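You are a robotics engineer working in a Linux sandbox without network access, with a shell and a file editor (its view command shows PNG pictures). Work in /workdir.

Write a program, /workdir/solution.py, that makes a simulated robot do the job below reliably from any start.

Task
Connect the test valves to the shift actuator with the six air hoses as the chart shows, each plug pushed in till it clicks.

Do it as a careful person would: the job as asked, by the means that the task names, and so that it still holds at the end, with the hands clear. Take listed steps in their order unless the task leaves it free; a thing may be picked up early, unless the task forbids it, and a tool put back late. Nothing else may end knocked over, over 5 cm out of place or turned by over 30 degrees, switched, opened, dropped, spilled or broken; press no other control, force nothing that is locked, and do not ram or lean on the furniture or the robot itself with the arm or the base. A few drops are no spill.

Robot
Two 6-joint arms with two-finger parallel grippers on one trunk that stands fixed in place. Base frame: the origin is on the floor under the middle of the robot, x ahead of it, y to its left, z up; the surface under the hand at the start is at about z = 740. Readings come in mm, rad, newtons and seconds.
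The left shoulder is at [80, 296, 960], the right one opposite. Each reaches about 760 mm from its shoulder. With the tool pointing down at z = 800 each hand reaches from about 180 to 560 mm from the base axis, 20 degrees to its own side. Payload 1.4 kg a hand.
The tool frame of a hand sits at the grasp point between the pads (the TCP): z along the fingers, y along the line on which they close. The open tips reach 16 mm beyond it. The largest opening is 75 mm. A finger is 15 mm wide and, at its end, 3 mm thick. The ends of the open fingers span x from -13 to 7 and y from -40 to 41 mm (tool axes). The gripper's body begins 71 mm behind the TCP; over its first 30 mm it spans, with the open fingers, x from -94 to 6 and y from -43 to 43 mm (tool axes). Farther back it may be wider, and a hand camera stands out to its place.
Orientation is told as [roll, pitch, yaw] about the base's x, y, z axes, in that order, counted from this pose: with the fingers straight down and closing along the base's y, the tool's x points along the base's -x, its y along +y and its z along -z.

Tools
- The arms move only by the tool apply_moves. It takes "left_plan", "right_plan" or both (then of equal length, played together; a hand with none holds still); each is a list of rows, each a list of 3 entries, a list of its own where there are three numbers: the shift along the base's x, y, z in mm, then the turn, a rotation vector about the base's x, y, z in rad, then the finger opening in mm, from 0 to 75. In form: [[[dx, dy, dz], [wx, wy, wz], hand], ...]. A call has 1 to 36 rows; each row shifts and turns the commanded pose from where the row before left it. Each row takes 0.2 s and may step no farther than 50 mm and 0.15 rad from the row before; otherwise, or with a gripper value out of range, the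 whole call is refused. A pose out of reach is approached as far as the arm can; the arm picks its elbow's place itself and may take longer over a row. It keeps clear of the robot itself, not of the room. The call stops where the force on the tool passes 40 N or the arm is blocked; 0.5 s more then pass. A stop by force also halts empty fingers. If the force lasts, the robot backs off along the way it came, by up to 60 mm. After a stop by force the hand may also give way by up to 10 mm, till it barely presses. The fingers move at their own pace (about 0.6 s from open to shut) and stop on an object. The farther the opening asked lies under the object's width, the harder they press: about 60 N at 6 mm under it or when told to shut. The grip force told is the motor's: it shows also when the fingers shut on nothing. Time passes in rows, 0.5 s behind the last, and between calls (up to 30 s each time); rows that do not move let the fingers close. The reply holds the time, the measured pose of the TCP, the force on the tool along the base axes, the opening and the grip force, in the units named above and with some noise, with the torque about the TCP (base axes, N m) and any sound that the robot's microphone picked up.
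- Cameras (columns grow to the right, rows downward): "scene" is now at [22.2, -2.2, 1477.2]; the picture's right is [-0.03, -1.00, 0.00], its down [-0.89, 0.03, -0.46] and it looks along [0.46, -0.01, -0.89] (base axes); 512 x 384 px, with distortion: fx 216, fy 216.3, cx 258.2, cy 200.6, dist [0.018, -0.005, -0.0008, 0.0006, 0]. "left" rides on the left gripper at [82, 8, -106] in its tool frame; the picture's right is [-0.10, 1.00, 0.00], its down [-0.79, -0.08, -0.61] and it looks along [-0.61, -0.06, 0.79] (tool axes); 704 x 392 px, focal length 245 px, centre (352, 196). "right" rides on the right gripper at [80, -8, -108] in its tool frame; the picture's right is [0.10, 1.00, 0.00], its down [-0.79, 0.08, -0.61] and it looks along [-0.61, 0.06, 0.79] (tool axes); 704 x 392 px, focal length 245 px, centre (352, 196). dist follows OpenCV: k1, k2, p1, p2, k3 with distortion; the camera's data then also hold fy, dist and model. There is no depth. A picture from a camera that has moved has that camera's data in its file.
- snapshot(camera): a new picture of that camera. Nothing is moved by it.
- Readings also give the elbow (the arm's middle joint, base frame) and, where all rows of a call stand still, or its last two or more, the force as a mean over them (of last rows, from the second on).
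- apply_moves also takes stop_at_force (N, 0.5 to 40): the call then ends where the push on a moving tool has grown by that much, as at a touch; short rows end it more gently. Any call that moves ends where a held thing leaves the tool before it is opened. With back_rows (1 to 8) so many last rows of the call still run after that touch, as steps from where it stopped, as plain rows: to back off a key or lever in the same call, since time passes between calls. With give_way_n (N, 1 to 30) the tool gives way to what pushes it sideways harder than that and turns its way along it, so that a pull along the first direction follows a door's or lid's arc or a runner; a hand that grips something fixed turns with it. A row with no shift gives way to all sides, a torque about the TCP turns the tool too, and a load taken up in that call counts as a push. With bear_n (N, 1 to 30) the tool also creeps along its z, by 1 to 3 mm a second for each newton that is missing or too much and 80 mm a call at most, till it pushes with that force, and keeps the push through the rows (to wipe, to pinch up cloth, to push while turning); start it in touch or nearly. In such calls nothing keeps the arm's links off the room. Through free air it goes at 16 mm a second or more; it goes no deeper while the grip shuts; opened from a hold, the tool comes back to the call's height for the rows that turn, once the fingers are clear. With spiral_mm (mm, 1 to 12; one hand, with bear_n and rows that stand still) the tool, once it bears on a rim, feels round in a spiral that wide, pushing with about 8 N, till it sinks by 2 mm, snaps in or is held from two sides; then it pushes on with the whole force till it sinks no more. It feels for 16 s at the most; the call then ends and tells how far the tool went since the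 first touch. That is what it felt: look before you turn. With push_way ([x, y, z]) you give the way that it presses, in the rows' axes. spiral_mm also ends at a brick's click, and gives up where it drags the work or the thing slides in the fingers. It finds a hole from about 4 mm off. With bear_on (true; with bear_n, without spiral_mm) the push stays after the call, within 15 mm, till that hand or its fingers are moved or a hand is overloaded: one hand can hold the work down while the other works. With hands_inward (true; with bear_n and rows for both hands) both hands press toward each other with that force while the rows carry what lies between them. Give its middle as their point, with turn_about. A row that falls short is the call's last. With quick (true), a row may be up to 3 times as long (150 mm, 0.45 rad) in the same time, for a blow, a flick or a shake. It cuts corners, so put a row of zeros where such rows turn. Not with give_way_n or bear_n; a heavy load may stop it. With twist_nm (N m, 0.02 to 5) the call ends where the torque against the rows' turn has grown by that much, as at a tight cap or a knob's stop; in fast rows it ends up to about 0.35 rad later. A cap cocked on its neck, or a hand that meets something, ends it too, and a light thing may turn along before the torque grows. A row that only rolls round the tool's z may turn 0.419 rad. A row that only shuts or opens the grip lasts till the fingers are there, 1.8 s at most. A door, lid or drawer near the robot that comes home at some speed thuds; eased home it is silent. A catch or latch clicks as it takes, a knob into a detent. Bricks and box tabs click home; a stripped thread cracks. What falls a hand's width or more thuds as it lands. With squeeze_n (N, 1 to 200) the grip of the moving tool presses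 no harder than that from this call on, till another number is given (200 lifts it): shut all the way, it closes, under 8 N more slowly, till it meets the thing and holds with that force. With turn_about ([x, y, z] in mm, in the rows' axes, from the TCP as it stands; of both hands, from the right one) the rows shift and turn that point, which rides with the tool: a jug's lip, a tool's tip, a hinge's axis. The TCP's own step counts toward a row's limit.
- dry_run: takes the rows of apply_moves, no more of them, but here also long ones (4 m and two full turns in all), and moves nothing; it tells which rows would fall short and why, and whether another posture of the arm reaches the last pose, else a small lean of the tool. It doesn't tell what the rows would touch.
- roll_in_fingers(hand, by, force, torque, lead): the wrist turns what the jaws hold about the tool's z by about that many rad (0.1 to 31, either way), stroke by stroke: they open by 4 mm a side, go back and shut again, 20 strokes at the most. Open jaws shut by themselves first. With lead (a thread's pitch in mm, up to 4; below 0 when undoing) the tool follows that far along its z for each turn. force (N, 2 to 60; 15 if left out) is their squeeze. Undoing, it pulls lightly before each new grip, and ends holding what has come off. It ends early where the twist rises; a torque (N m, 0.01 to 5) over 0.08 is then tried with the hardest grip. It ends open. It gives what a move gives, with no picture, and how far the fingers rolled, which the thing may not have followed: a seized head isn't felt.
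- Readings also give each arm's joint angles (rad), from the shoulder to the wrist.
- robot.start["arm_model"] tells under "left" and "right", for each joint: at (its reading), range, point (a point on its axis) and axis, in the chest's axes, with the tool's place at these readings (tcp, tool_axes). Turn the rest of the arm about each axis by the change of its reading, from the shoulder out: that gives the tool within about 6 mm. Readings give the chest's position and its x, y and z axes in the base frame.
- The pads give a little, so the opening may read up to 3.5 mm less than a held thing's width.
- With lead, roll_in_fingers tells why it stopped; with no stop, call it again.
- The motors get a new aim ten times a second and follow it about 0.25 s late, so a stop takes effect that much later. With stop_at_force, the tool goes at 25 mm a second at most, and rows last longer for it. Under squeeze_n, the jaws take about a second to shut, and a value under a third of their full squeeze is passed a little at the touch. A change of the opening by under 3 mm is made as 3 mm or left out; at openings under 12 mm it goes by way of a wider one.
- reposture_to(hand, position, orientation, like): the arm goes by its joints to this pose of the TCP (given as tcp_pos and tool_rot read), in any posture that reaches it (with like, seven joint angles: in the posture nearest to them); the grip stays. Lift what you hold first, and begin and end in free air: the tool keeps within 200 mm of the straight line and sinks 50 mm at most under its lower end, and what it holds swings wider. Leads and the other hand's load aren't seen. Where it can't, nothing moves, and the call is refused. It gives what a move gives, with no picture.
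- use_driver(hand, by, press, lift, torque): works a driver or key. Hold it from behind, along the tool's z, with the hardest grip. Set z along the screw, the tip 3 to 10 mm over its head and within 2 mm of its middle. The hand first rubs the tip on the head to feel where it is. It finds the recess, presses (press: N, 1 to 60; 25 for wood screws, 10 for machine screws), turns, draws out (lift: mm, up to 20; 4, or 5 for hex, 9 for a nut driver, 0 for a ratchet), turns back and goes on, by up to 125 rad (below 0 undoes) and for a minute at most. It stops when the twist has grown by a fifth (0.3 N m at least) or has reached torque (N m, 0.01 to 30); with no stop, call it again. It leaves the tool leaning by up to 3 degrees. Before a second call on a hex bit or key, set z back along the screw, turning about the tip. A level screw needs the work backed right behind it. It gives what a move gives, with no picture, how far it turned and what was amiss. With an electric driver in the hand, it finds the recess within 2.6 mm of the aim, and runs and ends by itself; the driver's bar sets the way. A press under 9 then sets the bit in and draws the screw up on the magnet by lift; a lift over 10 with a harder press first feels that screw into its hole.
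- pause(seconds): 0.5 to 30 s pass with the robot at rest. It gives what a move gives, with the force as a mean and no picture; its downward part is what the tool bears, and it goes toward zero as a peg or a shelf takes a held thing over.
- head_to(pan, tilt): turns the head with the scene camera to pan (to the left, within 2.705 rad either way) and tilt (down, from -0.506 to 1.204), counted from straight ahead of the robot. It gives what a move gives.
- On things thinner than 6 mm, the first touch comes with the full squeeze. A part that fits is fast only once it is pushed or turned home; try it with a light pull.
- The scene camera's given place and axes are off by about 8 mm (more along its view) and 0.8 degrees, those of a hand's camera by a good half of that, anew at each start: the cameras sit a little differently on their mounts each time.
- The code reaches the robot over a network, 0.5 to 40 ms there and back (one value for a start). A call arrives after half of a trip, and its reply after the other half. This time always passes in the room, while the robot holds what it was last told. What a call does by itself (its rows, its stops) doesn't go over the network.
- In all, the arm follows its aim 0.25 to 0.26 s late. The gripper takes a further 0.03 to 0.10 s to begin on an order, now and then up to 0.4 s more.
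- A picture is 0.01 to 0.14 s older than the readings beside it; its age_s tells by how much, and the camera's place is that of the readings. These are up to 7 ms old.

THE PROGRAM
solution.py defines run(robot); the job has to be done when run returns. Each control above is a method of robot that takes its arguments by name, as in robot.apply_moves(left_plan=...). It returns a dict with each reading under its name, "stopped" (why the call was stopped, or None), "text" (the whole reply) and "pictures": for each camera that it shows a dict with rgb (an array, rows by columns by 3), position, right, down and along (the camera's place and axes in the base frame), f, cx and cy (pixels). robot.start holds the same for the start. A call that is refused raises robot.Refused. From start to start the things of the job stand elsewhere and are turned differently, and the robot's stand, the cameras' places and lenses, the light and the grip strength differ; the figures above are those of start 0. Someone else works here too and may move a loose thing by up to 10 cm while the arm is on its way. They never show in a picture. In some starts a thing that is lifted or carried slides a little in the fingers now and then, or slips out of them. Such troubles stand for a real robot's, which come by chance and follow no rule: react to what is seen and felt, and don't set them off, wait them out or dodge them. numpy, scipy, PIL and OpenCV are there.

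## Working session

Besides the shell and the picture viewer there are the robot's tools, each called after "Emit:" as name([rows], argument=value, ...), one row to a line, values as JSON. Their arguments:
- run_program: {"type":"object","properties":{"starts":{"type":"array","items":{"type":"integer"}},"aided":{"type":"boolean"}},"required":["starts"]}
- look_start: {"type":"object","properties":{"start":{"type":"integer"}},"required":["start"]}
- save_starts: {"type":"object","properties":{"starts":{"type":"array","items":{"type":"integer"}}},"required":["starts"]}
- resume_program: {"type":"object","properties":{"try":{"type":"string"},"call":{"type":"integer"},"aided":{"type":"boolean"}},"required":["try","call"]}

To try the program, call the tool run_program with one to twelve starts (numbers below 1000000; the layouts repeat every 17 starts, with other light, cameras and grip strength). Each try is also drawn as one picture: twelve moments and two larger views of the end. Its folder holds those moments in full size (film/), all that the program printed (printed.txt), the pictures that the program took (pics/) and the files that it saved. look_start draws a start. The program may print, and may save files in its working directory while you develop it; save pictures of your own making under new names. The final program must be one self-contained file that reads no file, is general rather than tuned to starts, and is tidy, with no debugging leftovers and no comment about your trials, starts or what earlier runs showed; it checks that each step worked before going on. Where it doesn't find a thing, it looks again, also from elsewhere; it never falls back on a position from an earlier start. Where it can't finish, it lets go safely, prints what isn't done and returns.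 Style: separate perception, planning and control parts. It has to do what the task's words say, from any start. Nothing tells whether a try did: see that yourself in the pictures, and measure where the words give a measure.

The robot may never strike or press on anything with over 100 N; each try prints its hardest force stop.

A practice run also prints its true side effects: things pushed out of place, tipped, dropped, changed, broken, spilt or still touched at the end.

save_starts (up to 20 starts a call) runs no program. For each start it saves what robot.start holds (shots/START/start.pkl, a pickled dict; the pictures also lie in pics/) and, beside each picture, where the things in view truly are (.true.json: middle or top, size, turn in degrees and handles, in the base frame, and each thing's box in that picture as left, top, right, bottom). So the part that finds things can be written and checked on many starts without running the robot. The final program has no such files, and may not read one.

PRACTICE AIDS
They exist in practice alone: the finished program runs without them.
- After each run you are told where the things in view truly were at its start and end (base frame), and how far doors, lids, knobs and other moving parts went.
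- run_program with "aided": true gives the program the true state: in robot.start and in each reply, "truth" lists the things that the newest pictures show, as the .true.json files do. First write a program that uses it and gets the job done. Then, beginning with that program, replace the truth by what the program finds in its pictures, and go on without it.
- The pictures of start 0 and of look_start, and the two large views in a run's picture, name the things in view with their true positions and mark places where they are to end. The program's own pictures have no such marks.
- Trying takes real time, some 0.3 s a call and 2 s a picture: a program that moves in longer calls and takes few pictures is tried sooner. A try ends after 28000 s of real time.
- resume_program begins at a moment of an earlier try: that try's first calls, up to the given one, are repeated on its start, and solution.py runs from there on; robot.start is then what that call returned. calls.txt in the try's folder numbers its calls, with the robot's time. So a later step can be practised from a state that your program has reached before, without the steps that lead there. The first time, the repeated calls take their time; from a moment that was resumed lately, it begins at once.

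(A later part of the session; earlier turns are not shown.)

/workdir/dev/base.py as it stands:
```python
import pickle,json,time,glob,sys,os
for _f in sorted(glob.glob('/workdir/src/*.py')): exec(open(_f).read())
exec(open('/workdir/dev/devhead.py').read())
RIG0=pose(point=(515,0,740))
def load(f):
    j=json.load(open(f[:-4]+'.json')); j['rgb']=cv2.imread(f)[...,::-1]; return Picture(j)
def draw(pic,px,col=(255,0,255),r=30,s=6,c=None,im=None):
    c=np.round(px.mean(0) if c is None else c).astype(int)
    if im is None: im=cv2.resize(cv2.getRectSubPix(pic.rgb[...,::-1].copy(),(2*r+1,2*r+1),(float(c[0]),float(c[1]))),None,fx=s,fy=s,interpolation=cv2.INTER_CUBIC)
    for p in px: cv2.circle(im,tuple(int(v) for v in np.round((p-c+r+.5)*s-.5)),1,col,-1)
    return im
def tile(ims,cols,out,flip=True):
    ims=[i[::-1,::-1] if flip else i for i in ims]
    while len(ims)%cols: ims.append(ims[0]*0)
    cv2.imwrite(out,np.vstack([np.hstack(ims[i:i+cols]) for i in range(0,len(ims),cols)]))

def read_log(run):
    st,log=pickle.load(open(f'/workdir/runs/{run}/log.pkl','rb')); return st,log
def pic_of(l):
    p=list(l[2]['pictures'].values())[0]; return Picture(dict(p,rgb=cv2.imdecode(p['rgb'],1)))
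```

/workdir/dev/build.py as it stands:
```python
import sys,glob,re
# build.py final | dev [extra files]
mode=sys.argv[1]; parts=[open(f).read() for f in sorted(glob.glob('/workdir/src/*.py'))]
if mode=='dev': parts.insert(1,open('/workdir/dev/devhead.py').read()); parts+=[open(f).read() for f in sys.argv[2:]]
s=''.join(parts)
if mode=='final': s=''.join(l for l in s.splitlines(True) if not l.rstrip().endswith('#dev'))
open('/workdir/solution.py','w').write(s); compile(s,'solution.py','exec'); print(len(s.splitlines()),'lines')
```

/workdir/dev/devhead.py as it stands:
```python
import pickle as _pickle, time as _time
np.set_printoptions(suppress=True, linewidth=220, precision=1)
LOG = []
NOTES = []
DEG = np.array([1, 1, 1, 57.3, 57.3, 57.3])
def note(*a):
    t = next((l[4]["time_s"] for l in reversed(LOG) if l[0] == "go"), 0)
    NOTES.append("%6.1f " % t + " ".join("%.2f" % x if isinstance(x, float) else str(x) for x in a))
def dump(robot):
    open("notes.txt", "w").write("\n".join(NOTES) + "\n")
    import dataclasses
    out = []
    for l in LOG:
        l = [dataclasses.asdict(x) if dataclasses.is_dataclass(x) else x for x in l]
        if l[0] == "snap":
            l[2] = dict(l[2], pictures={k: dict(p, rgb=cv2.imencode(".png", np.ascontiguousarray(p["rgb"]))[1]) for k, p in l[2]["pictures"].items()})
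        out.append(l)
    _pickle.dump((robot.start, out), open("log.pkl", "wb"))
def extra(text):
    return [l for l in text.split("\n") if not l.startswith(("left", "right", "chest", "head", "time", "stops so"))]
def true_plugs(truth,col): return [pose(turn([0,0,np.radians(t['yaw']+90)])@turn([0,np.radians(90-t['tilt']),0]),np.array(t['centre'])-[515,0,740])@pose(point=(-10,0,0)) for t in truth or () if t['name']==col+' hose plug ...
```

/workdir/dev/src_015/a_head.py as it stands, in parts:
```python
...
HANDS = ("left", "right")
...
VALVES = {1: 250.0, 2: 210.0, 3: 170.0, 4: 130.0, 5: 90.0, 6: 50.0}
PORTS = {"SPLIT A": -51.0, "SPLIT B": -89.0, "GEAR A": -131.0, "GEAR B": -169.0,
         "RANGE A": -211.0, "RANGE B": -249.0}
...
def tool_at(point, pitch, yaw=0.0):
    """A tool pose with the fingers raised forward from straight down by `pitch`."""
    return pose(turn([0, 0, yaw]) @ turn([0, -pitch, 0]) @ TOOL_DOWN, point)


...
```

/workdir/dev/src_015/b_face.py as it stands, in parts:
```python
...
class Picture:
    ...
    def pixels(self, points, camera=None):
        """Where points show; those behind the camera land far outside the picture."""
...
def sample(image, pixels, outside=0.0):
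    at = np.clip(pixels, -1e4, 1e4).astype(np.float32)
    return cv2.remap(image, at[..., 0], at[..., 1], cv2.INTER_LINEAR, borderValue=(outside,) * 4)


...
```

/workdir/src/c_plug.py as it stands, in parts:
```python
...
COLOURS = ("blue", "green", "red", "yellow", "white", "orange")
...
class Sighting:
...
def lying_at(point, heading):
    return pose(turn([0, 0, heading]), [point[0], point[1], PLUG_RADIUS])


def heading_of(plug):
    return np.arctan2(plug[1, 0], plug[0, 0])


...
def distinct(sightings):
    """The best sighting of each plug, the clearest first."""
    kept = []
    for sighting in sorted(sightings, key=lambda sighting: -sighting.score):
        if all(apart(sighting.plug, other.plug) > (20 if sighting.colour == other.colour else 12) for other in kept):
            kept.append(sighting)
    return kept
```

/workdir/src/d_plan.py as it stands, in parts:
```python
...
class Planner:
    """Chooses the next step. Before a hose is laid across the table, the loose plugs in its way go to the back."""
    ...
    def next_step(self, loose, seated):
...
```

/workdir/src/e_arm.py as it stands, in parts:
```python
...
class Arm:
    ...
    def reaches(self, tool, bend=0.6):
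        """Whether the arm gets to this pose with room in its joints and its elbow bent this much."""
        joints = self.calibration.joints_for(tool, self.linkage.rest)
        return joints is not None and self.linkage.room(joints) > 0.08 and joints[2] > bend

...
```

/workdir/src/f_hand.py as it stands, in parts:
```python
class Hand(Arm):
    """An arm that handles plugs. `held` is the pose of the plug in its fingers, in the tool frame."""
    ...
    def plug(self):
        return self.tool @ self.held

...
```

```bash
cd /workdir; cat > dev/plan_sim.py <<'E'
# ideal replay of the planner on true layouts
exec(open('/workdir/dev/base.py').read())
class R: pass
CH={c:(VALVES[i+1],PORTS[p]) for i,(c,p) in enumerate(zip(COLOURS,("SPLIT A","GEAR A","SPLIT B","RANGE A","RANGE B","GEAR B")))}
for k in map(int,sys.argv[1:]):
    r=R(); r.start=pickle.load(open(f'shots/{k}/start.pkl','rb')); T=[]
    for f in glob.glob(f'shots/{k}/pics/*.true.json'):
        j=json.load(open(f)); T+=j if isinstance(j,list) else next(v for v in j.values() if isinstance(v,list))
    loose=distinct([Sighting(c,lying_at(p[:3,3],heading_of(p))) for c in COLOURS for p in true_plugs(T,c)])
    loose+=[Sighting('orange',lying_at((-100,y),0)) for y in(-310,-390)][:2-sum(s.colour=='orange' for s in loose)]
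    arms={h:Hand(r,h,RIG0,None) for h in HANDS}; P=Planner(CH,arms); seated=set(); out=[]; t0=time.time(); n=len(loose)
    while loose and len(out)<30:
        s=P.next_step(loose,seated)
        if s is None: out.append('STUCK'); break
        loose=[x for x in loose if x is not s.sighting]; y=s.sighting.plug[1,3]
        if s.socket is None: loose.append(Sighting(s.sighting.colour,s.target)); out.append(f'{s.sighting.colour[0]}{y:.0f}~{s.target[1,3]:.0f}')
        else: seated.add(s.socket); out.append(f'{s.sighting.colour[0].upper()}{y:.0f}>{s.socket:.0f}')
    print(k,n,len(out),f'{time.time()-t0:.0f}s',' '.join(out))
print([arms['left'].reaches(tool_at(*l)) for l in Hand.LOOKOUTS])
E
python dev/plan_sim.py $(seq 0 16)
```

```text
0 12 14 1s W86>90 Y-226>-211 B221>250 y-147~-150 G-108>-131 g-27~-30 W10>-249 B141>-51 Y-150>130 G-30>210 O-310>50 O-390>-169 R342>-89 R421>170
1 12 16 1s B217>250 Y-161>-211 y-81~-80 G-25>-131 w99~100 w178~180 g55~30 B137>-51 Y-80>130 G30>210 W100>-249 W180>90 O-310>50 O-390>-169 R349>-89 R415>170
2 12 15 1s W90>90 Y-146>-211 G-101>-131 r275~270 B213>250 g-28~-30 y-66~-100 W15>-249 B134>-51 G-30>210 Y-100>130 R270>-89 R355>170 O-310>50 O-390>-169
3 12 16 1s Y-222>-211 y-144~-140 G-82>-131 w181~180 B142>250 g-9~-10 w102~100 B62>-51 Y-140>130 G-10>210 W100>-249 W180>90 O-310>50 O-390>-169 R314>-89 R392>170
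4 12 16 1s Y-226>-211 y-146~-150 G-102>-131 g-23~-20 B55>-51 w94~90 w173~170 B135>250 Y-150>130 G-20>210 W170>90 W90>-249 R270>-89 R349>170 O-310>50 O-390>-169
5 12 14 1s W89>90 Y-236>-211 B214>250 y-156~-150 G-114>-131 g-34~-30 W11>-249 B137>-51 Y-150>130 G-30>210 O-310>50 O-390>-169 R289>-89 R362>170
6 12 14 0s B236>250 Y-131>-211 y-53~-50 G-10>-131 W64>-249 g67~70 W144>90 B157>-51 Y-50>130 G70>210 O-310>50 O-390>-169 R327>-89 R404>170
7 12 15 1s W99>90 Y-224>-211 r283~280 B218>250 y-144~-140 G-91>-131 g-20~-20 W21>-249 B139>-51 Y-140>130 G-20>210 O-310>50 O-390>-169 R280>-89 R346>170
8 12 17 1s Y-143>-211 r333~330 B309>250 y-66~-70 G-39>-131 g40~40 w106~110 Y-70>130 w185~190 B230>-51 G40>210 W110>-249 W190>90 O-310>50 O-390>-169 R330>-89 R412>170
9 12 16 1s Y-216>-211 W84>90 r264~260 B228>250 y-144~-140 G-108>-131 g-29~-30 W5>-249 r188~190 B148>-51 Y-140>130 G-30>210 R190>-89 R260>170 O-310>50 O-390>-169
10 12 15 1s W66>90 Y-163>-211 r276~280 B231>250 y-83~-80 G-82>-131 g-3~0 W-12>-249 B153>-51 Y-80>130 G0>210 O-310>50 O-390>-169 R280>-89 R355>170
11 12 14 1s B232>250 W114>90 Y-163>-211 y-83~-80 G-26>-131 g47~50 W35>-249 B156>-51 Y-80>130 G50>210 O-310>50 O-390>-169 R284>-89 R357>170
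12 12 14 0s W82>90 B218>250 Y-244>-211 G-85>-131 g-8~-10 w3~-80 B138>-51 Y-168>130 G-10>210 W-80>-249 O-310>50 O-390>-169 R315>-89 R380>170
13 12 14 0s W101>90 B210>250 Y-143>-211 y-68~-70 G-12>-131 g58~60 W22>-249 B134>-51 Y-70>130 G60>210 O-310>50 O-390>-169 R313>-89 R380>170
14 12 14 0s B238>250 Y-127>-211 g68~70 W107>90 y-51~-50 G-11>-131 W27>-249 B158>-51 G70>210 Y-50>130 O-310>50 O-390>-169 R318>-89 R397>170
15 11 15 1s B143>250 R351>170 b60~60 W103>90 o-221~-220 Y-156>-211 y-79~-80 G-96>-131 w20~-10 G-21>210 B60>-51 Y-80>130 W-10>-249 O-220>50 O-310>-169
16 12 16 1s B222>250 Y-145>-211 g65~70 W82>90 b142~140 G70>210 w4~0 y-66~-70 G-15>-131 B140>-51 W0>-249 Y-70>130 O-310>50 O-390>-169 R321>-89 R401>170
[np.True_, np.True_, np.True_]
```

```bash
cd /workdir; python dev/build.py dev
```

```text
1192 lines
```

Emit:
run_program(starts=[0,3,4,6,9,10], aided=true)

```text
start 0: the program ran to its end; ended at 945 s after 492 calls; force stops 0; side effects: none; picture: runs/016_start0/film.png
truly, at the start (base frame, mm): blue air hose middle [344.0, 191.0, 743.0]; blue hose plug middle [475.0, 220.0, 748.0], turned -95.0 degrees; blue hose plug middle [468.0, 140.0, 748.0], turned -95.0 degrees; green air hose middle [303.0, -62.0, 744.0]; green hose plug middle [430.0, -28.0, 748.0], turned -95.0 degrees; green hose plug middle [429.0, -108.0, 748.0], turned -92.0 degrees; red air hose middle [388.0, 360.0, 743.0]; red hose plug middle [506.0, 423.0, 748.0], turned -79.0 degrees; red hose plug middle [521.0, 344.0, 748.0], turned -79.0 degrees; yellow air hose middle [332.0, -168.0, 743.0]; yellow hose plug middle [464.0, -149.0, 748.0], turned -99.0 degrees; yellow hose plug middle [451.0, -228.0, 748.0], turned -99.0 degrees; white air hose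 middle [327.0, 12.0, 744.0]; white hose plug middle [435.0, 89.0, 748.0], turned -71.0 degrees; white hose plug middle [460.0, 12.0, 748.0], turned -77.0 degrees; orange air hose middle [251.0, -400.0, 743.0]
truly, at the end (base frame, mm): blue air hose middle [408.0, 98.0, 760.0]; blue hose plug middle [508.0, 250.0, 780.0], turned -90.0 degrees; blue hose plug middle [508.0, -51.0, 780.0], turned -90.0 degrees; green air hose middle [327.0, -77.0, 750.0]; green hose plug middle [292.0, 105.0, 748.0], turned -13.0 degrees; green hose plug middle [508.0, -131.0, 780.0], turned -90.0 degrees; red air hose middle [388.0, 360.0, 743.0]; red hose plug middle [506.0, 423.0, 748.0], turned -79.0 degrees; red hose plug middle [521.0, 344.0, 748.0], turned -79.0 degrees; yellow air hose middle [326.0, -156.0, 750.0]; yellow hose plug middle [287.0, 27.0, 748.0], turned -10.0 degrees; yellow hose plug middle [508.0, -211.0, 780.0], turned -90.0 degrees; white air hose middle [422.0, -80.0, 763.0]; white hose plug middle [508.0, 90.0, 780.0], turned -90.0 degrees; white hose plug middle [508.0, -249.0, 780.0], turned -90.0 degrees; orange air hose middle [393.0, -53.0, 759.0]
8 seated {}

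start 3: the program ran to its end; ended at 1009 s after 552 calls; force stops 0; side effects: none; picture: runs/016_start3/film.png
truly, at the start (base frame, mm): blue air hose middle [293.0, 80.0, 744.0]; blue hose plug middle [410.0, 143.0, 748.0], turned -84.0 degrees; blue hose plug middle [425.0, 64.0, 748.0], turned -81.0 degrees; green air hose middle [281.0, -95.0, 743.0]; green hose plug middle [380.0, -5.0, 748.0], turned -65.0 degrees; green hose plug middle [413.0, -78.0, 748.0], turned -65.0 degrees; red air hose middle [353.0, 379.0, 743.0]; red hose plug middle [486.0, 390.0, 748.0], turned -102.0 degrees; red hose plug middle [468.0, 312.0, 748.0], turned -102.0 degrees; yellow air hose middle [250.0, -207.0, 743.0]; yellow hose plug middle [367.0, -142.0, 748.0], turned -78.0 degrees; yellow hose plug middle [383.0, -220.0, 748.0], turned -78.0 degrees; white air hose middle [303.0, 155.0, 743.0]; white hose plug middle [435.0, 180.0, 748.0], turned -98.0 degrees; white hose plug middle [423.0, 102.0, 748.0], turned -89.0 degrees; orange air hose middle [345.0, -361.0, 743.0]
truly, at the end (base frame, mm): blue air hose middle [445.0, 87.0, 775.0]; blue hose plug middle [508.0, 250.0, 780.0], turned -89.0 degrees; blue hose plug middle [507.0, -51.0, 780.0], turned -90.0 degrees; green air hose middle [322.0, -81.0, 750.0]; green hose plug middle [281.0, 97.0, 748.0], turned -12.0 degrees; green hose plug middle [508.0, -131.0, 780.0], turned -90.0 degrees; red air hose middle [387.0, 209.0, 750.0]; red hose plug middle [508.0, 170.0, 780.0], turned -90.0 degrees; red hose plug middle [467.0, 312.0, 748.0], turned -38.0 degrees; yellow air hose middle [333.0, -217.0, 751.0]; yellow hose plug middle [294.0, -62.0, 748.0], turned -11.0 degrees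; yellow hose plug middle [508.0, -211.0, 780.0], turned -90.0 degrees; white air hose middle [419.0, -81.0, 768.0]; white hose plug middle [508.0, 89.0, 780.0], turned -88.0 degrees; white hose plug middle [508.0, -249.0, 780.0], turned -91.0 degrees; orange air hose middle [419.0, -59.0, 769.0]
9 seated {}

start 4: the program ran to its end; ended at 1160 s after 649 calls; force stops 2, the hardest at 42 N; side effects: none; picture: runs/016_start4/film.png
truly, at the start (base frame, mm): blue air hose middle [331.0, 97.0, 743.0]; blue hose plug middle [459.0, 135.0, 748.0], turned -91.0 degrees; blue hose plug middle [457.0, 55.0, 748.0], turned -91.0 degrees; green air hose middle [343.0, -78.0, 743.0]; green hose plug middle [464.0, -22.0, 748.0], turned -82.0 degrees; green hose plug middle [474.0, -101.0, 748.0], turned -82.0 degrees; red air hose middle [263.0, 339.0, 743.0]; red hose plug middle [396.0, 346.0, 748.0], turned -105.0 degrees; red hose plug middle [376.0, 268.0, 748.0], turned -104.0 degrees; yellow air hose middle [314.0, -198.0, 743.0]; yellow hose plug middle [436.0, -145.0, 748.0], turned -84.0 degrees; yellow hose plug middle [444.0, -225.0, 748.0], turned -84.0 degrees; white air hose middle [333.0, 153.0, 744.0]; white hose plug middle [466.0, 171.0, 748.0], turned -101.0 degrees; white hose plug middle [451.0, 92.0, 748.0], turned -100.0 degrees; orange air hose middle [329.0, -353.0, 743.0]
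truly, at the end (base frame, mm): blue air hose middle [409.0, 100.0, 758.0]; blue hose plug middle [508.0, 250.0, 780.0], turned -90.0 degrees; blue hose plug middle [508.0, -51.0, 780.0], turned -91.0 degrees; green air hose middle [320.0, -93.0, 749.0]; green hose plug middle [273.0, 78.0, 748.0], turned -23.0 degrees; green hose plug middle [508.0, -131.0, 780.0], turned -90.0 degrees; red air hose middle [263.0, 339.0, 743.0]; red hose plug middle [396.0, 346.0, 748.0], turned -105.0 degrees; red hose plug middle [376.0, 268.0, 748.0], turned -104.0 degrees; yellow air hose middle [342.0, -232.0, 750.0]; yellow hose plug middle [307.0, -84.0, 748.0], turned -12.0 degrees; yellow hose plug middle [508.0, -211.0, 780.0], turned -90.0 degrees; white air hose middle [416.0, -78.0, 764.0]; white hose plug middle [508.0, 90.0, 780.0], turned -90.0 degrees; white hose plug middle [499.0, -249.0, 779.0], turned -92.0 degrees; orange air hose middle [329.0, -353.0, 743.0]
5 seated {(-249.0, 'right'): 1}

start 6: the program ran to its end; ended at 1272 s after 835 calls; force stops 1, the hardest at 40 N; side effects: none; picture: runs/016_start6/film.png
truly, at the start (base frame, mm): blue air hose middle [276.0, 212.0, 743.0]; blue hose plug middle [407.0, 235.0, 748.0], turned -98.0 degrees; blue hose plug middle [397.0, 156.0, 748.0], turned -98.0 degrees; green air hose middle [253.0, 57.0, 743.0]; green hose plug middle [386.0, 65.0, 748.0], turned -104.0 degrees; green hose plug middle [367.0, -12.0, 748.0], turned -104.0 degrees; red air hose middle [327.0, 399.0, 743.0]; red hose plug middle [460.0, 401.0, 748.0], turned -107.0 degrees; red hose plug middle [437.0, 324.0, 748.0], turned -107.0 degrees; yellow air hose middle [341.0, -66.0, 743.0]; yellow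 hose plug middle [474.0, -55.0, 748.0], turned -103.0 degrees; yellow hose plug middle [457.0, -133.0, 748.0], turned -103.0 degrees; white air hose middle [343.0, 96.0, 744.0]; white hose plug middle [468.0, 144.0, 748.0], turned -90.0 degrees; white hose plug middle [468.0, 64.0, 748.0], turned -90.0 degrees; orange air hose middle [335.0, -256.0, 743.0]
truly, at the end (base frame, mm): blue air hose middle [342.0, 247.0, 751.0]; blue hose plug middle [508.0, 250.0, 780.0], turned -90.0 degrees; blue hose plug middle [397.0, 155.0, 748.0], turned -100.0 degrees; green air hose middle [331.0, -126.0, 753.0]; green hose plug middle [334.0, 15.0, 748.0], turned -38.0 degrees; green hose plug middle [508.0, -131.0, 780.0], turned -90.0 degrees; red air hose middle [327.0, 399.0, 743.0]; red hose plug middle [460.0, 401.0, 748.0], turned -107.0 degrees; red hose plug middle [437.0, 324.0, 748.0], turned -107.0 degrees; yellow air hose middle [332.0, -196.0, 752.0]; yellow hose plug middle [323.0, -39.0, 748.0], turned -28.0 degrees; yellow hose plug middle [508.0, -211.0, 780.0], turned -90.0 degrees; white air hose middle [344.0, 30.0, 767.0]; white hose plug middle [508.0, 90.0, 780.0], turned 91.0 degrees; white hose plug middle [353.0, 114.0, 748.0], turned 128.0 degrees; orange air hose middle [287.0, -331.0, 743.0]
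4 seated {(-211.0, 'right'): 2, (130.0, 'right'): 3, (50.0, 'right'): 1, (-249.0, 'right'): 1}

start 9: the program ran to its end; ended at 948 s after 564 calls; force stops 0; side effects: none; picture: runs/016_start9/film.png
truly, at the start (base frame, mm): blue air hose middle [343.0, 183.0, 743.0]; blue hose plug middle [469.0, 228.0, 748.0], turned -88.0 degrees; blue hose plug middle [472.0, 148.0, 748.0], turned -88.0 degrees; green air hose middle [341.0, -52.0, 743.0]; green hose plug middle [473.0, -30.0, 748.0], turned -98.0 degrees; green hose plug middle [462.0, -109.0, 748.0], turned -98.0 degrees; red air hose middle [266.0, 193.0, 744.0]; red hose plug middle [377.0, 267.0, 748.0], turned -73.0 degrees; red hose plug middle [399.0, 191.0, 748.0], turned -73.0 degrees; yellow air hose middle [256.0, -230.0, 743.0]; yellow hose plug middle [354.0, -140.0, 748.0], turned -65.0 degrees; yellow hose plug middle [389.0, -212.0, 748.0], turned -65.0 degrees; white air hose middle [277.0, 69.0, 743.0]; white hose plug middle [410.0, 82.0, 748.0], turned -102.0 degrees; white hose plug middle [393.0, 3.0, 748.0], turned -102.0 degrees; orange air hose middle [332.0, -340.0, 743.0]
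truly, at the end (base frame, mm): blue air hose middle [325.0, 204.0, 750.0]; blue hose plug middle [508.0, 250.0, 780.0], turned -90.0 degrees; blue hose plug middle [298.0, 29.0, 748.0], turned -160.0 degrees; green air hose middle [326.0, -140.0, 749.0]; green hose plug middle [301.0, -3.0, 748.0], turned -35.0 degrees; green hose plug middle [508.0, -131.0, 780.0], turned -90.0 degrees; red air hose middle [212.0, 233.0, 741.0]; red hose plug middle [342.0, 296.0, 748.0], turned -75.0 degrees; red hose plug middle [334.0, 192.0, 748.0], turned -91.0 degrees; yellow air hose middle [331.0, -225.0, 748.0]; yellow hose plug middle [269.0, -76.0, 748.0], turned -7.0 degrees; yellow hose plug middle [508.0, -211.0, 780.0], turned -90.0 degrees; white air hose middle [422.0, -78.0, 762.0]; white hose plug middle [508.0, 90.0, 780.0], turned -90.0 degrees; white hose plug middle [508.0, -249.0, 780.0], turned -91.0 degrees; orange air hose middle [333.0, -176.0, 744.0]
5 seated {(210.0, 'left'): 1, (50.0, 'right'): 1, (-89.0, 'left'): 2}

start 10: the program ran to its end; ended at 715 s after 392 calls; force stops 0; side effects: none; picture: runs/016_start10/film.png
truly, at the start (base frame, mm): blue air hose middle [320.0, 221.0, 743.0]; blue hose plug middle [453.0, 228.0, 748.0], turned -105.0 degrees; blue hose plug middle [433.0, 150.0, 748.0], turned -105.0 degrees; green air hose middle [257.0, -55.0, 745.0]; green hose plug middle [381.0, -2.0, 748.0], turned -83.0 degrees; green hose plug middle [385.0, -81.0, 748.0], turned -85.0 degrees; red air hose middle [326.0, 330.0, 743.0]; red hose plug middle [458.0, 354.0, 748.0], turned -97.0 degrees; red hose plug middle [448.0, 275.0, 748.0], turned -97.0 degrees; yellow air hose middle [347.0, -116.0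, 747.0]; yellow hose plug middle [465.0, -82.0, 748.0], turned -83.0 degrees; yellow hose plug middle [474.0, -162.0, 748.0], turned -83.0 degrees; white air hose middle [332.0, 12.0, 743.0]; white hose plug middle [453.0, 68.0, 748.0], turned -81.0 degrees; white hose plug middle [463.0, -11.0, 748.0], turned -82.0 degrees; orange air hose middle [251.0, -160.0, 743.0]
truly, at the end (base frame, mm): blue air hose middle [377.0, 62.0, 757.0]; blue hose plug middle [455.0, 229.0, 748.0], turned -48.0 degrees; blue hose plug middle [508.0, -51.0, 780.0], turned -90.0 degrees; green air hose middle [179.0, -11.0, 735.0]; green hose plug middle [317.0, 29.0, 748.0], turned -96.0 degrees; green hose plug middle [271.0, -130.0, 748.0], turned -124.0 degrees; red air hose middle [295.0, 363.0, 743.0]; red hose plug middle [458.0, 354.0, 748.0], turned -97.0 degrees; red hose plug middle [346.0, 253.0, 748.0], turned -121.0 degrees; yellow air hose middle [200.0, -139.0, 740.0]; yellow hose plug middle [300.0, -37.0, 748.0], turned -55.0 degrees; yellow hose plug middle [337.0, -183.0, 748.0], turned -77.0 degrees; white air hose middle [327.0, 75.0, 752.0]; white hose plug middle [508.0, 90.0, 780.0], turned -91.0 degrees; white hose plug middle [303.0, -81.0, 750.0], turned -158.0 degrees; orange air hose middle [226.0, -170.0, 742.0]
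solution.py:409: RuntimeWarning: divide by zero encountered in divide
  bright = (value - table) / np.minimum(0.35 * table, 1.02 - table)
solution.py:409: RuntimeWarning: invalid value encountered in divide
  bright = (value - table) / np.minimum(0.35 * table, 1.02 - table)
2 seated {(-131.0, 'right'): 3, (-131.0, 'left'): 1, (-211.0, 'right'): 8}
```

```bash
cd /workdir; cat > dev/steps.py <<'E'
# top-down views (both hand cameras) at each planning cycle: steps.py RUN [first] [count] [out]
exec(open('/workdir/dev/base.py').read())
run=sys.argv[1]; st,log=read_log(run); ims=[]; a0=int(sys.argv[2]) if len(sys.argv)>2 else 0; n=int(sys.argv[3]) if len(sys.argv)>3 else 18
S=1.9; X,Y=np.meshgrid(np.arange(10,-335,-S),np.arange(475,-475,-S),indexing='ij'); G=np.stack([X,Y,X*0+6],-1)
pair=None; px=lambda P:(int((475-P[1,3])/S),int((10-P[0,3])/S))
def view(pair,l):
    v=[sample(pic_of(k).rgb[...,::-1].copy(),pic_of(k).pixels(G,k[6])) for k in pair]; im=np.where((Y>0)[...,None],*v).copy()
    if l: cv2.circle(im,px(l[3]),15,(255,0,255),1); cv2.drawMarker(im,px(l[5]),(255,0,255),0,9)
    cv2.putText(im,f'{len(ims)} '+(f'{l[1][0]} {l[2]} {l[4]}' if l else 'end'),(4,175),0,.5,(0,255,255),1); ims.append(im)
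for a,b in zip(log,log[1:]):
    if a[0]==b[0]=='snap' and a[1]!=b[1] and pair is None: pair=(a,b)
    if b[0]=='step' and pair: view(pair,b); pair=None
if pair: view(pair,None)
tile(ims[a0:a0+n],3,sys.argv[4] if len(sys.argv)>4 else 'v/m.png',False)
E
python dev/steps.py 016_start0 0 15 v/a.png; python dev/steps.py 016_start9 0 18 v/b.png; grep -h "TROUBLE" runs/016_*/notes.txt | cut -c8- | sort | uniq -c
```

```text
      1 TROUBLE again stopped in row 3 (right hand): the force on the tool passed its limit at 42 N (the readings are from after the stop); the commanded pose is now the measured one
     14 TROUBLE something is in the fingers' way
      1 TROUBLE stopped in row 1 (right hand): the force on the tool passed its limit at 40 N (the readings are from after the stop); the commanded pose is now the measured one
      1 TROUBLE stopped in row 4 (right hand): the force on the tool passed its limit at 40 N (the readings are from after the stop); the commanded pose is now the measured one
      4 TROUBLE the plug did not go in
      4 TROUBLE the plug is no longer where it was
```

View /workdir/v/a.png

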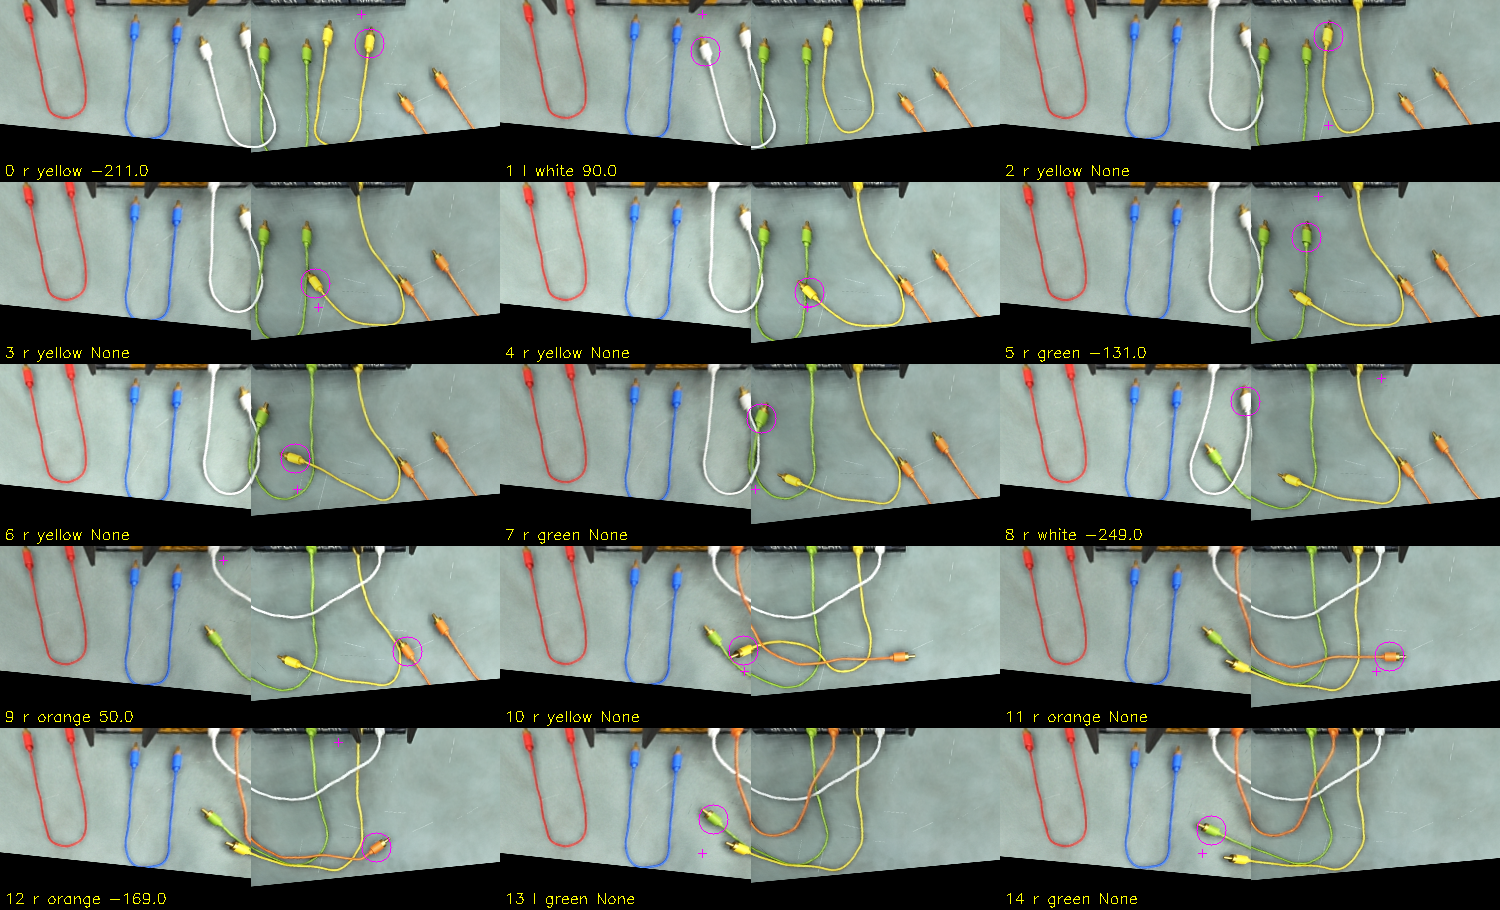

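View /workdir/v/b.png

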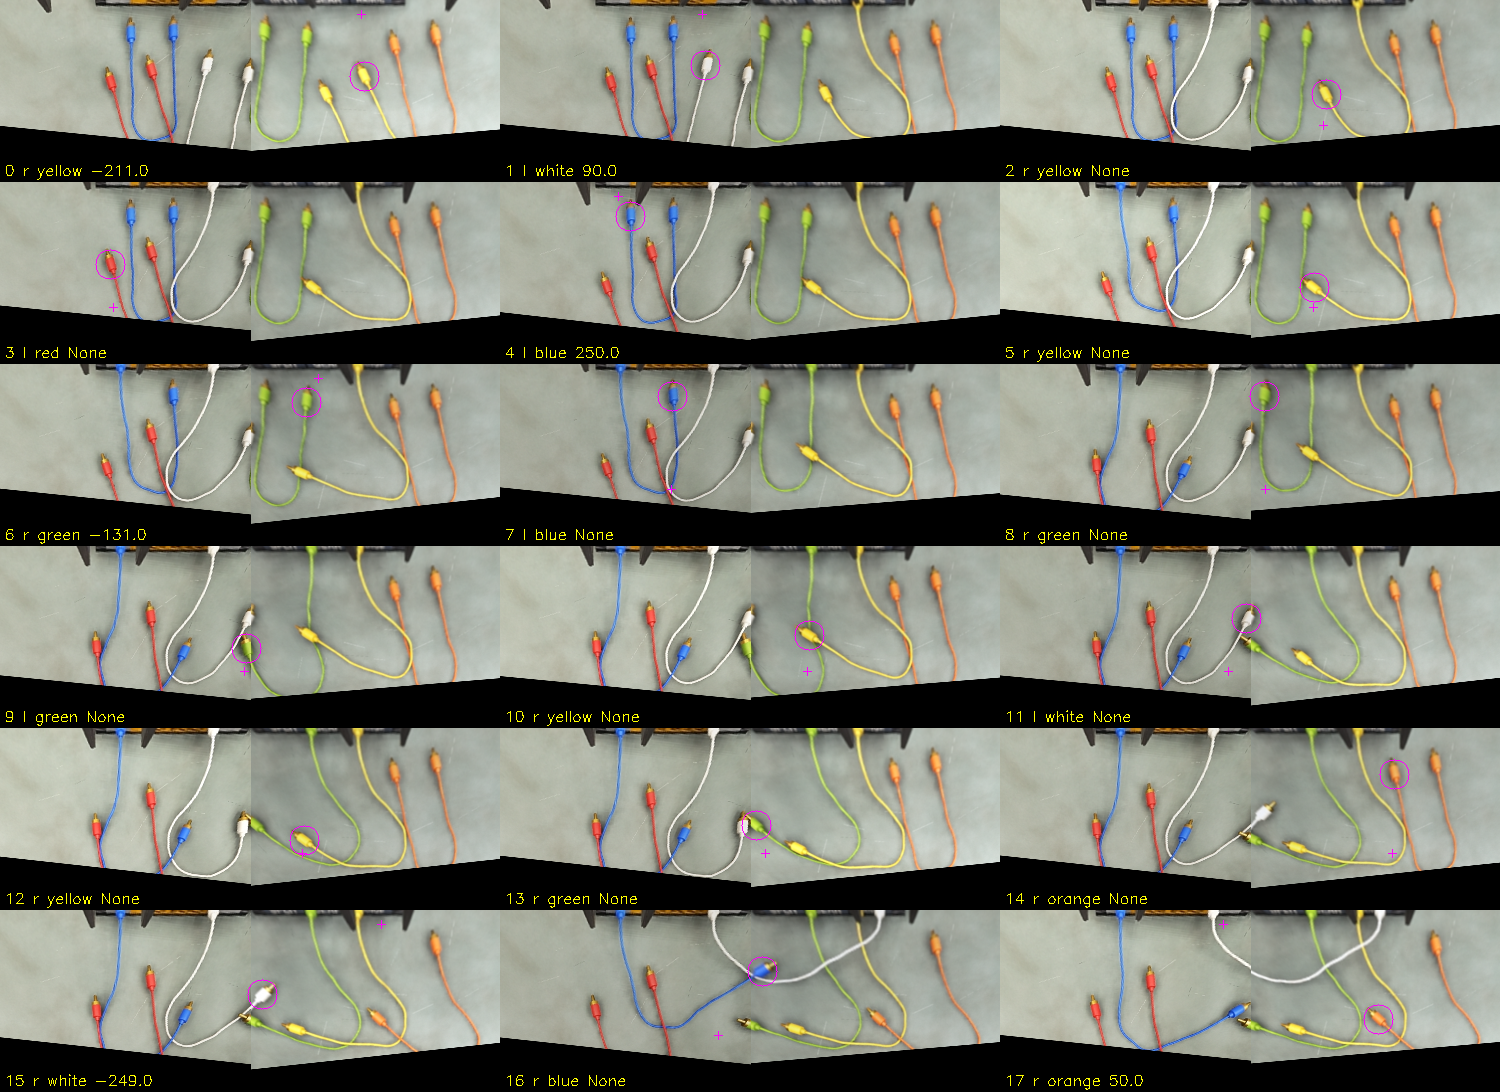

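```bash
cd /workdir; python dev/steps.py 016_start10 0 18 v/a.png; python dev/steps.py 016_start3 0 18 v/b.png
```

```text
(no output)
```

View /workdir/v/a.png

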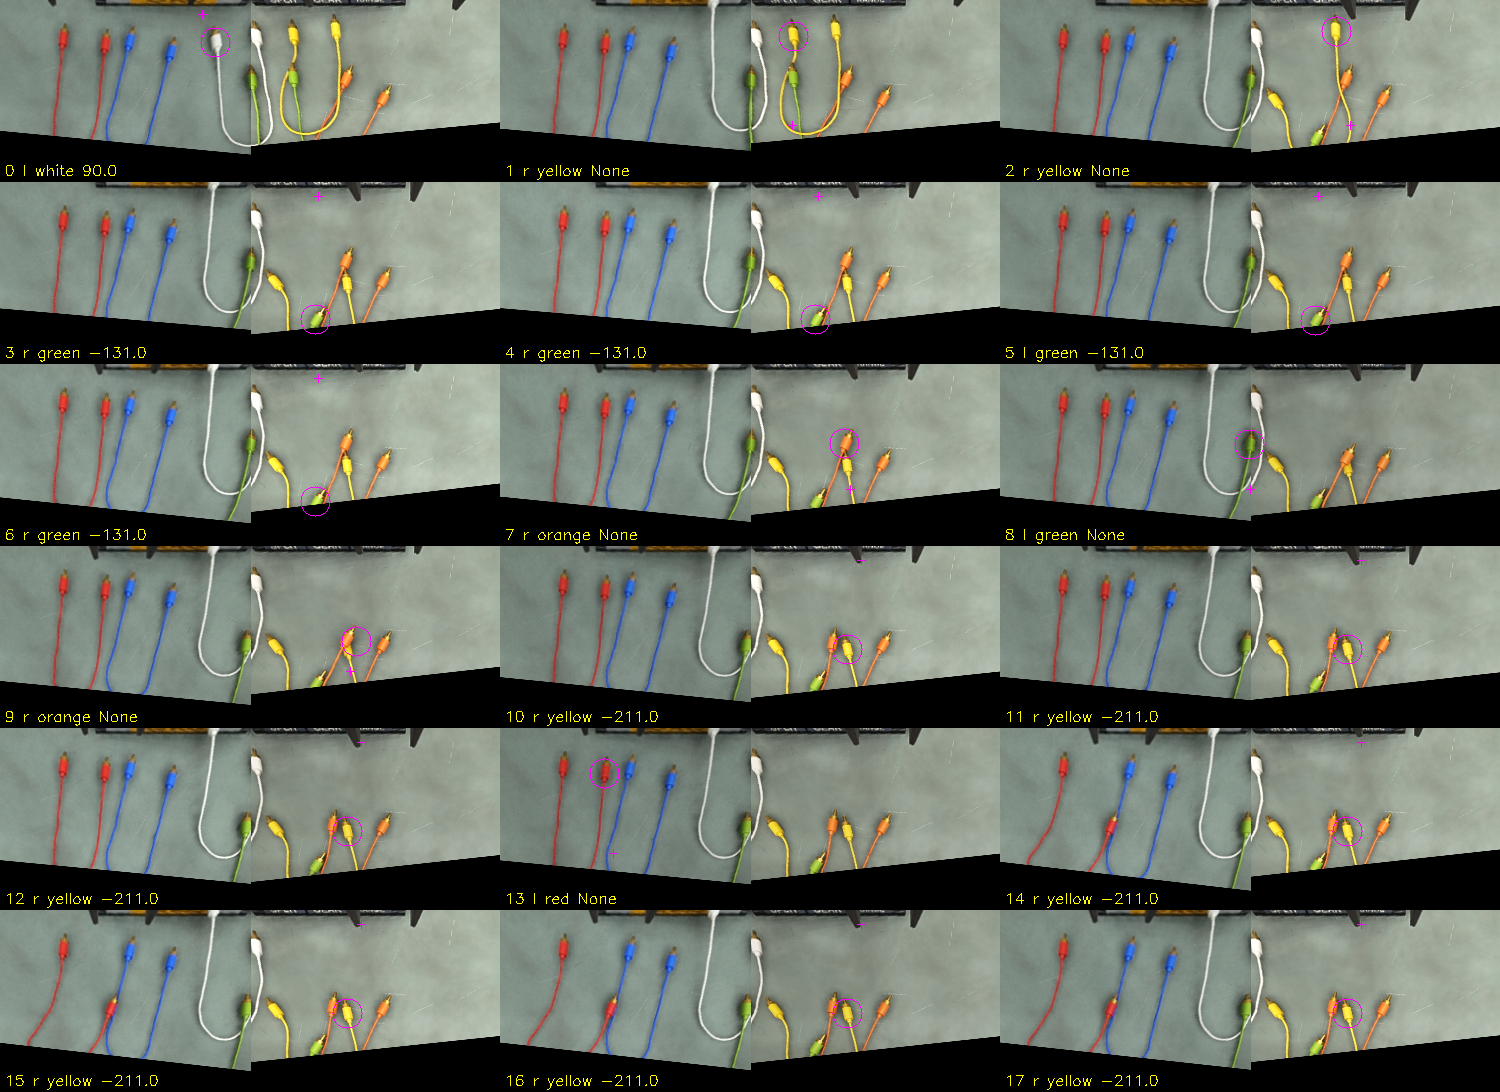

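View /workdir/v/b.png

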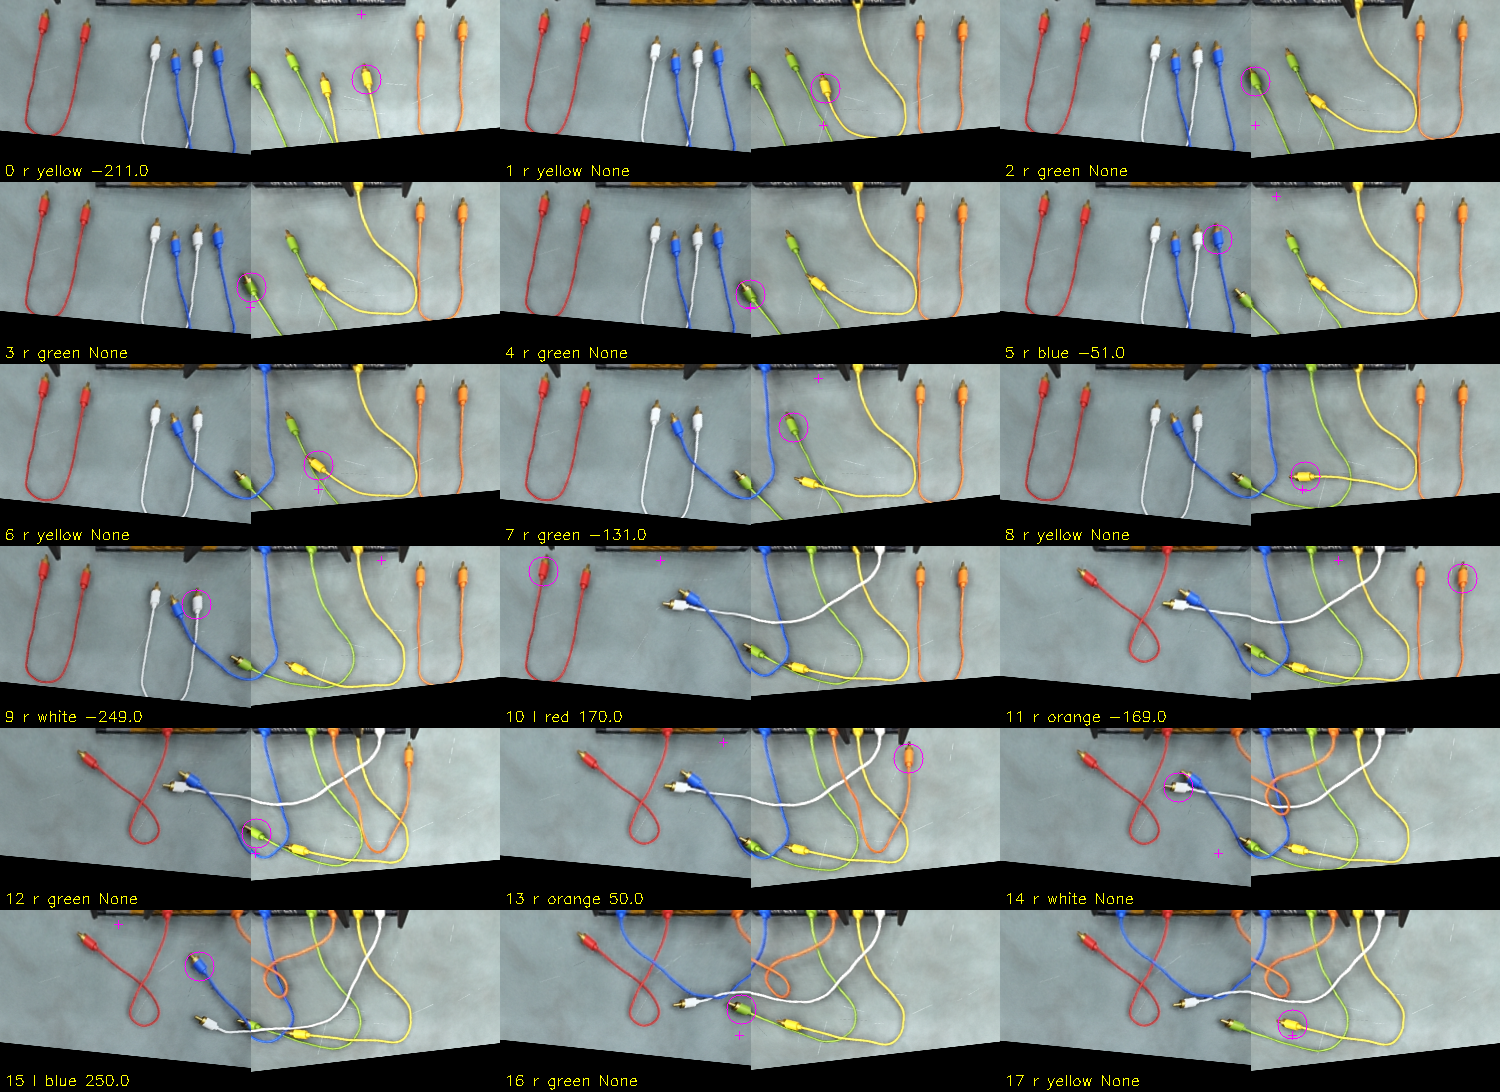

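```bash
cd /workdir; cat > dev/stats.py <<'E'
import sys,re,glob,numpy as np
np.set_printoptions(precision=2,suppress=True,linewidth=200)
arr=lambda l:[np.array(x.split(),float) for x in re.findall(r'\[([-\d. e+]+)\]',l)]
down=[];near=[];app=[];nears=[]
for f in sorted(glob.glob(f'runs/{sys.argv[1]}*/notes.txt')):
    L=open(f).read().split('\n'); out=[]; cur=None; k=0
    for i,l in enumerate(L):
        p=l.split()
        if len(p)<2: continue
        if p[1]=='STEP':
            cur=dict(t=float(p[0]),n=p[2][0]+p[3][0].upper(),pecks=0,push=0,app=0,tr=''); out.append(cur)
        elif p[1]=='down': down.append(arr(l)[0])
        elif p[1]=='near': near.append(np.r_[arr(l)[0],arr(l)[-1][:3]]); nears.append(float(p[2]))
        elif p[1]=='approach': k=k+1 if 'approach' in L[i-1] else 0; app.append((k,*arr(l)[0])); cur['app']+=1
        elif p[1]=='touch': cur['pecks']+=1
        elif p[1]=='push': cur['push']+=1
        elif p[1]=='TROUBLE': cur['tr']='!'
    print(f.split('/')[1],' '.join(f"{c['n']}{c['app']}/{c['pecks']}/{c['push']}{c['tr']}({b['t']-c['t']:.0f}s)" for c,b in zip(out,out[1:]+out[-1:]) if c['app']))
mad=lambda A:(np.median(A,0),1.48*np.median(abs(A-np.median(A,0)),0),np.percentile(abs(A),95,axis=0))
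print('down',*mad(np.array(down)[:,:3])); print('near',*mad(np.array(near)),np.sort(nears)[:8],sep='\n  '); app=np.array(app)
for k in range(3): print('approach',k,(app[:,0]==k).sum(),*mad(app[app[:,0]==k,1:]))
E
python dev/stats.py 016; awk '/STEP/{n++} n==1' runs/016_start0/notes.txt | cut -c1-210
```

```text
016_start0 rY5/1/1(43s) lW9/1/1(52s) rG9/1/1(50s) rW3/1/1(47s) rO9/1/1(64s) rO3/1/1(39s) lB9/1/1(56s) lB7/1/3(50s)
016_start10 lW6/1/1(46s) lB6/1/1(0s)
016_start3 rY5/1/1(44s) rB6/1/1(52s) rG6/1/1(46s) rW3/1/3(51s) lR7/1/2(50s) rO8/1/1(49s) rO9/1/1(56s) lB9/1/1(51s) rW21/3/9(124s)
016_start4 rY14/2/1(64s) rB6/1/1(50s) rG9/1/2(54s) rW36/5/12!(162s) lB28/4/10(121s) rW9/1/1(61s)
016_start6 lB6/1/2(47s) rY51/8/9!(192s) rY57/8/15!(214s) rY8/1/2(49s) rG3/1/1(38s) rW60/8/24!(246s) lW12/2/1(62s)
016_start9 rY4/1/1(41s) lW4/1/1(42s) lB8/1/1(47s) rG3/1/1(39s) rW9/2/1(55s) rO70/8/12!(253s)
down [-0.1  0.   0.4] [1.41 1.78 0.74] [26.9   6.2  50.25]
near
  [ 0.5  0.1 -0.4 -0.4  0.9  0.1 -2.8 -2.4 -0.8]
  [0.81 0.59 0.74 0.89 0.89 0.3  3.7  3.11 1.48]
  [ 1.6   1.6   1.8   1.9   2.28  0.8  16.77  6.88 27.31]
  [0.02 0.02 0.03 0.04 0.62 0.72 0.76 0.8 ]
approach 0 204 [0.1 0.  0.2] [1.48 0.89 1.04] [9.51 2.   4.  ]
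approach 1 178 [-0.1  0.   0. ] [1.33 0.59 1.04] [7.39 2.43 2.33]
approach 2 155 [ 0.1  0.2 -0.1] [1.04 0.89 0.89] [3.45 2.3  3.13]
  25.3 STEP right yellow [ -72.7 -226.4] -211.00 [ -17. -211.]
  33.6 look 32 (17, array([ 2.2, -0.4,  1.6,  0.1,  0.5, -0.2]))
  33.6 hover 0.94 crowd 0.00 [-0.4  0.4  0.2  0.   0.2 -0.7] [ 0.8  0.4 -0.2  0.1  0.5 -0. ]
  36.7 look 35 (16, array([-0.4,  0.8, -0.4, -0.1,  0.1,  0.4]))
  36.7 near 1.00 [ 0.7 -0.2 -0.1  0.2  1.3  0.2] [ 1.5  0.2 -0.3  0.3  1.8  0.2] tool [-4.7  3.7 -2.3  0.4 -0.7  0.6]
  39.0 down [ 0.4 -1.   1.  -0.5 -0.1 -0.2]
  40.4 width 14.70
  44.5 look 43 (18, array([-0. , -0.2,  0.3, -0.1,  0.2, -0.1]))
  44.5 held 0.98 tip [ -12.5 -210.3   46.8] axis [ 0.2 -0.9] grip [-9.6 -0.1 13.4] [ 0.5  0.6 -0.5 -0.2  1.9  0.2] F [-3.  -1.5  1.1] 14.70 0
  46.8 approach [3.7 1.4 2.4] [  2.5   1.8 -11.2   0.9   3.7   0.3]
  48.8 approach [-2.2  1.3 -0.8] [ 1.6 -2.9  7.4 -2.3 -7.4 -4.4]
  50.7 approach [ 0.8 -1.  -0.9] [-0.3  5.9 -7.5  6.2  6.8  3.8]
  50.7 look 50 (17, array([ 0.1,  0.2, -0.2, -0. , -0. ,  0. ]))
  50.7 held 0.98 tip [  -5.2 -209.6   42.6] axis [0.5 0.5] grip [-9.6 -0.2 13.5] [ 0.8  0.2 -0.3  0.2  1.5  0.5] F [-4.4  0.   0.9] 14.70 0
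  53.0 approach [-0.4 -0.7  0.5] [-1.8 -4.6  7.  -6.3 -1.5 -2.5]
  55.0 approach [ 1.1  0.2 -0.1] [-0.6  3.7 -5.9  2.4 -1.   0.8]
  55.0 look 55 (18, array([ 0.1, -0.2,  0.1,  0. , -0. ,  0.1]))
  55.0 held 0.97 tip [  -5.8 -211.4   42.1] axis [0.1 0.1] grip [-9.4 -0.2 13.5] [ 0.2  0.6  0.2 -0.   0.9  0.1] F [-4.  -0.4  1. ] 14.70 0
  57.5 touch (0, 0) [-0.  -0.  -0.1] [   2.9 -210.5   39. ]
  57.5 look 57 (17, array([-0.3,  0.2,  0.9, -0. ,  0.2, -0.1]))
  57.5 held 0.97 tip [   2.6 -210.7   39.1] axis [ 0.3 -0.9] grip [-9.6 -0.1 13.5] [ 0.6  0.2 -0.2 -0.2  1.9  0.3] F [-5.7 -1.4  2.2] 14.60 0
  59.1 look 59 (16, array([-2.3, -0.6,  0. , -0.1,  0.5,  0.3]))
  59.1 held 0.99 tip [   9.  -210.6   39.1] axis [ 0.3 -0.8] grip [-9.8 -0.2 13.4] [ 1.   0.2 -0.3  0.   1.8  0.3] F [-14.1  -0.4   1.9] 14.60 0
  61.2 push 24
  61.2 look 61 (16, array([ 1.2,  0.2, -0.1,  0.1, -0. ,  0. ]))
  61.2 held 0.99 tip [  14.4 -210.7   38.6] axis [ 0.1 -1. ] grip [-9.8 -0.2 13.2] [0.3 0.1 0.5 0.2 3.  1.1] F [-1.   0.9  1.1] 14.70 1
  68.1 look 67 (24, array([-0.5,  0.5,  0.7, -0.1, -0.6,  0.1]))
  68.1 look 68 (30, array([ 0.7, -0.5,  0.1,  0.1, -1.1, -0.3]))
  68.1 loose 0 [('red', [-3, 343], 13, 0.8, 0.53), ('green', [-94, -27], -5, 0.77, 0.1), ('green', [-96, -107], -2, 0.76, 0.33), ('red', [-18, 422], 13, 0.74, 0.64), ('blue', [-56, 141], -3, 0.74, 0.65), ('whit
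  68.1 rank [('white', 90.0, 0.0), ('green', -131.0, 13.2), ('blue', 250.0, 13.7), ('blue', -51.0, 16.7), ('white', -249.0, 17.1), ('orange', -169.0, 20.3)]
```

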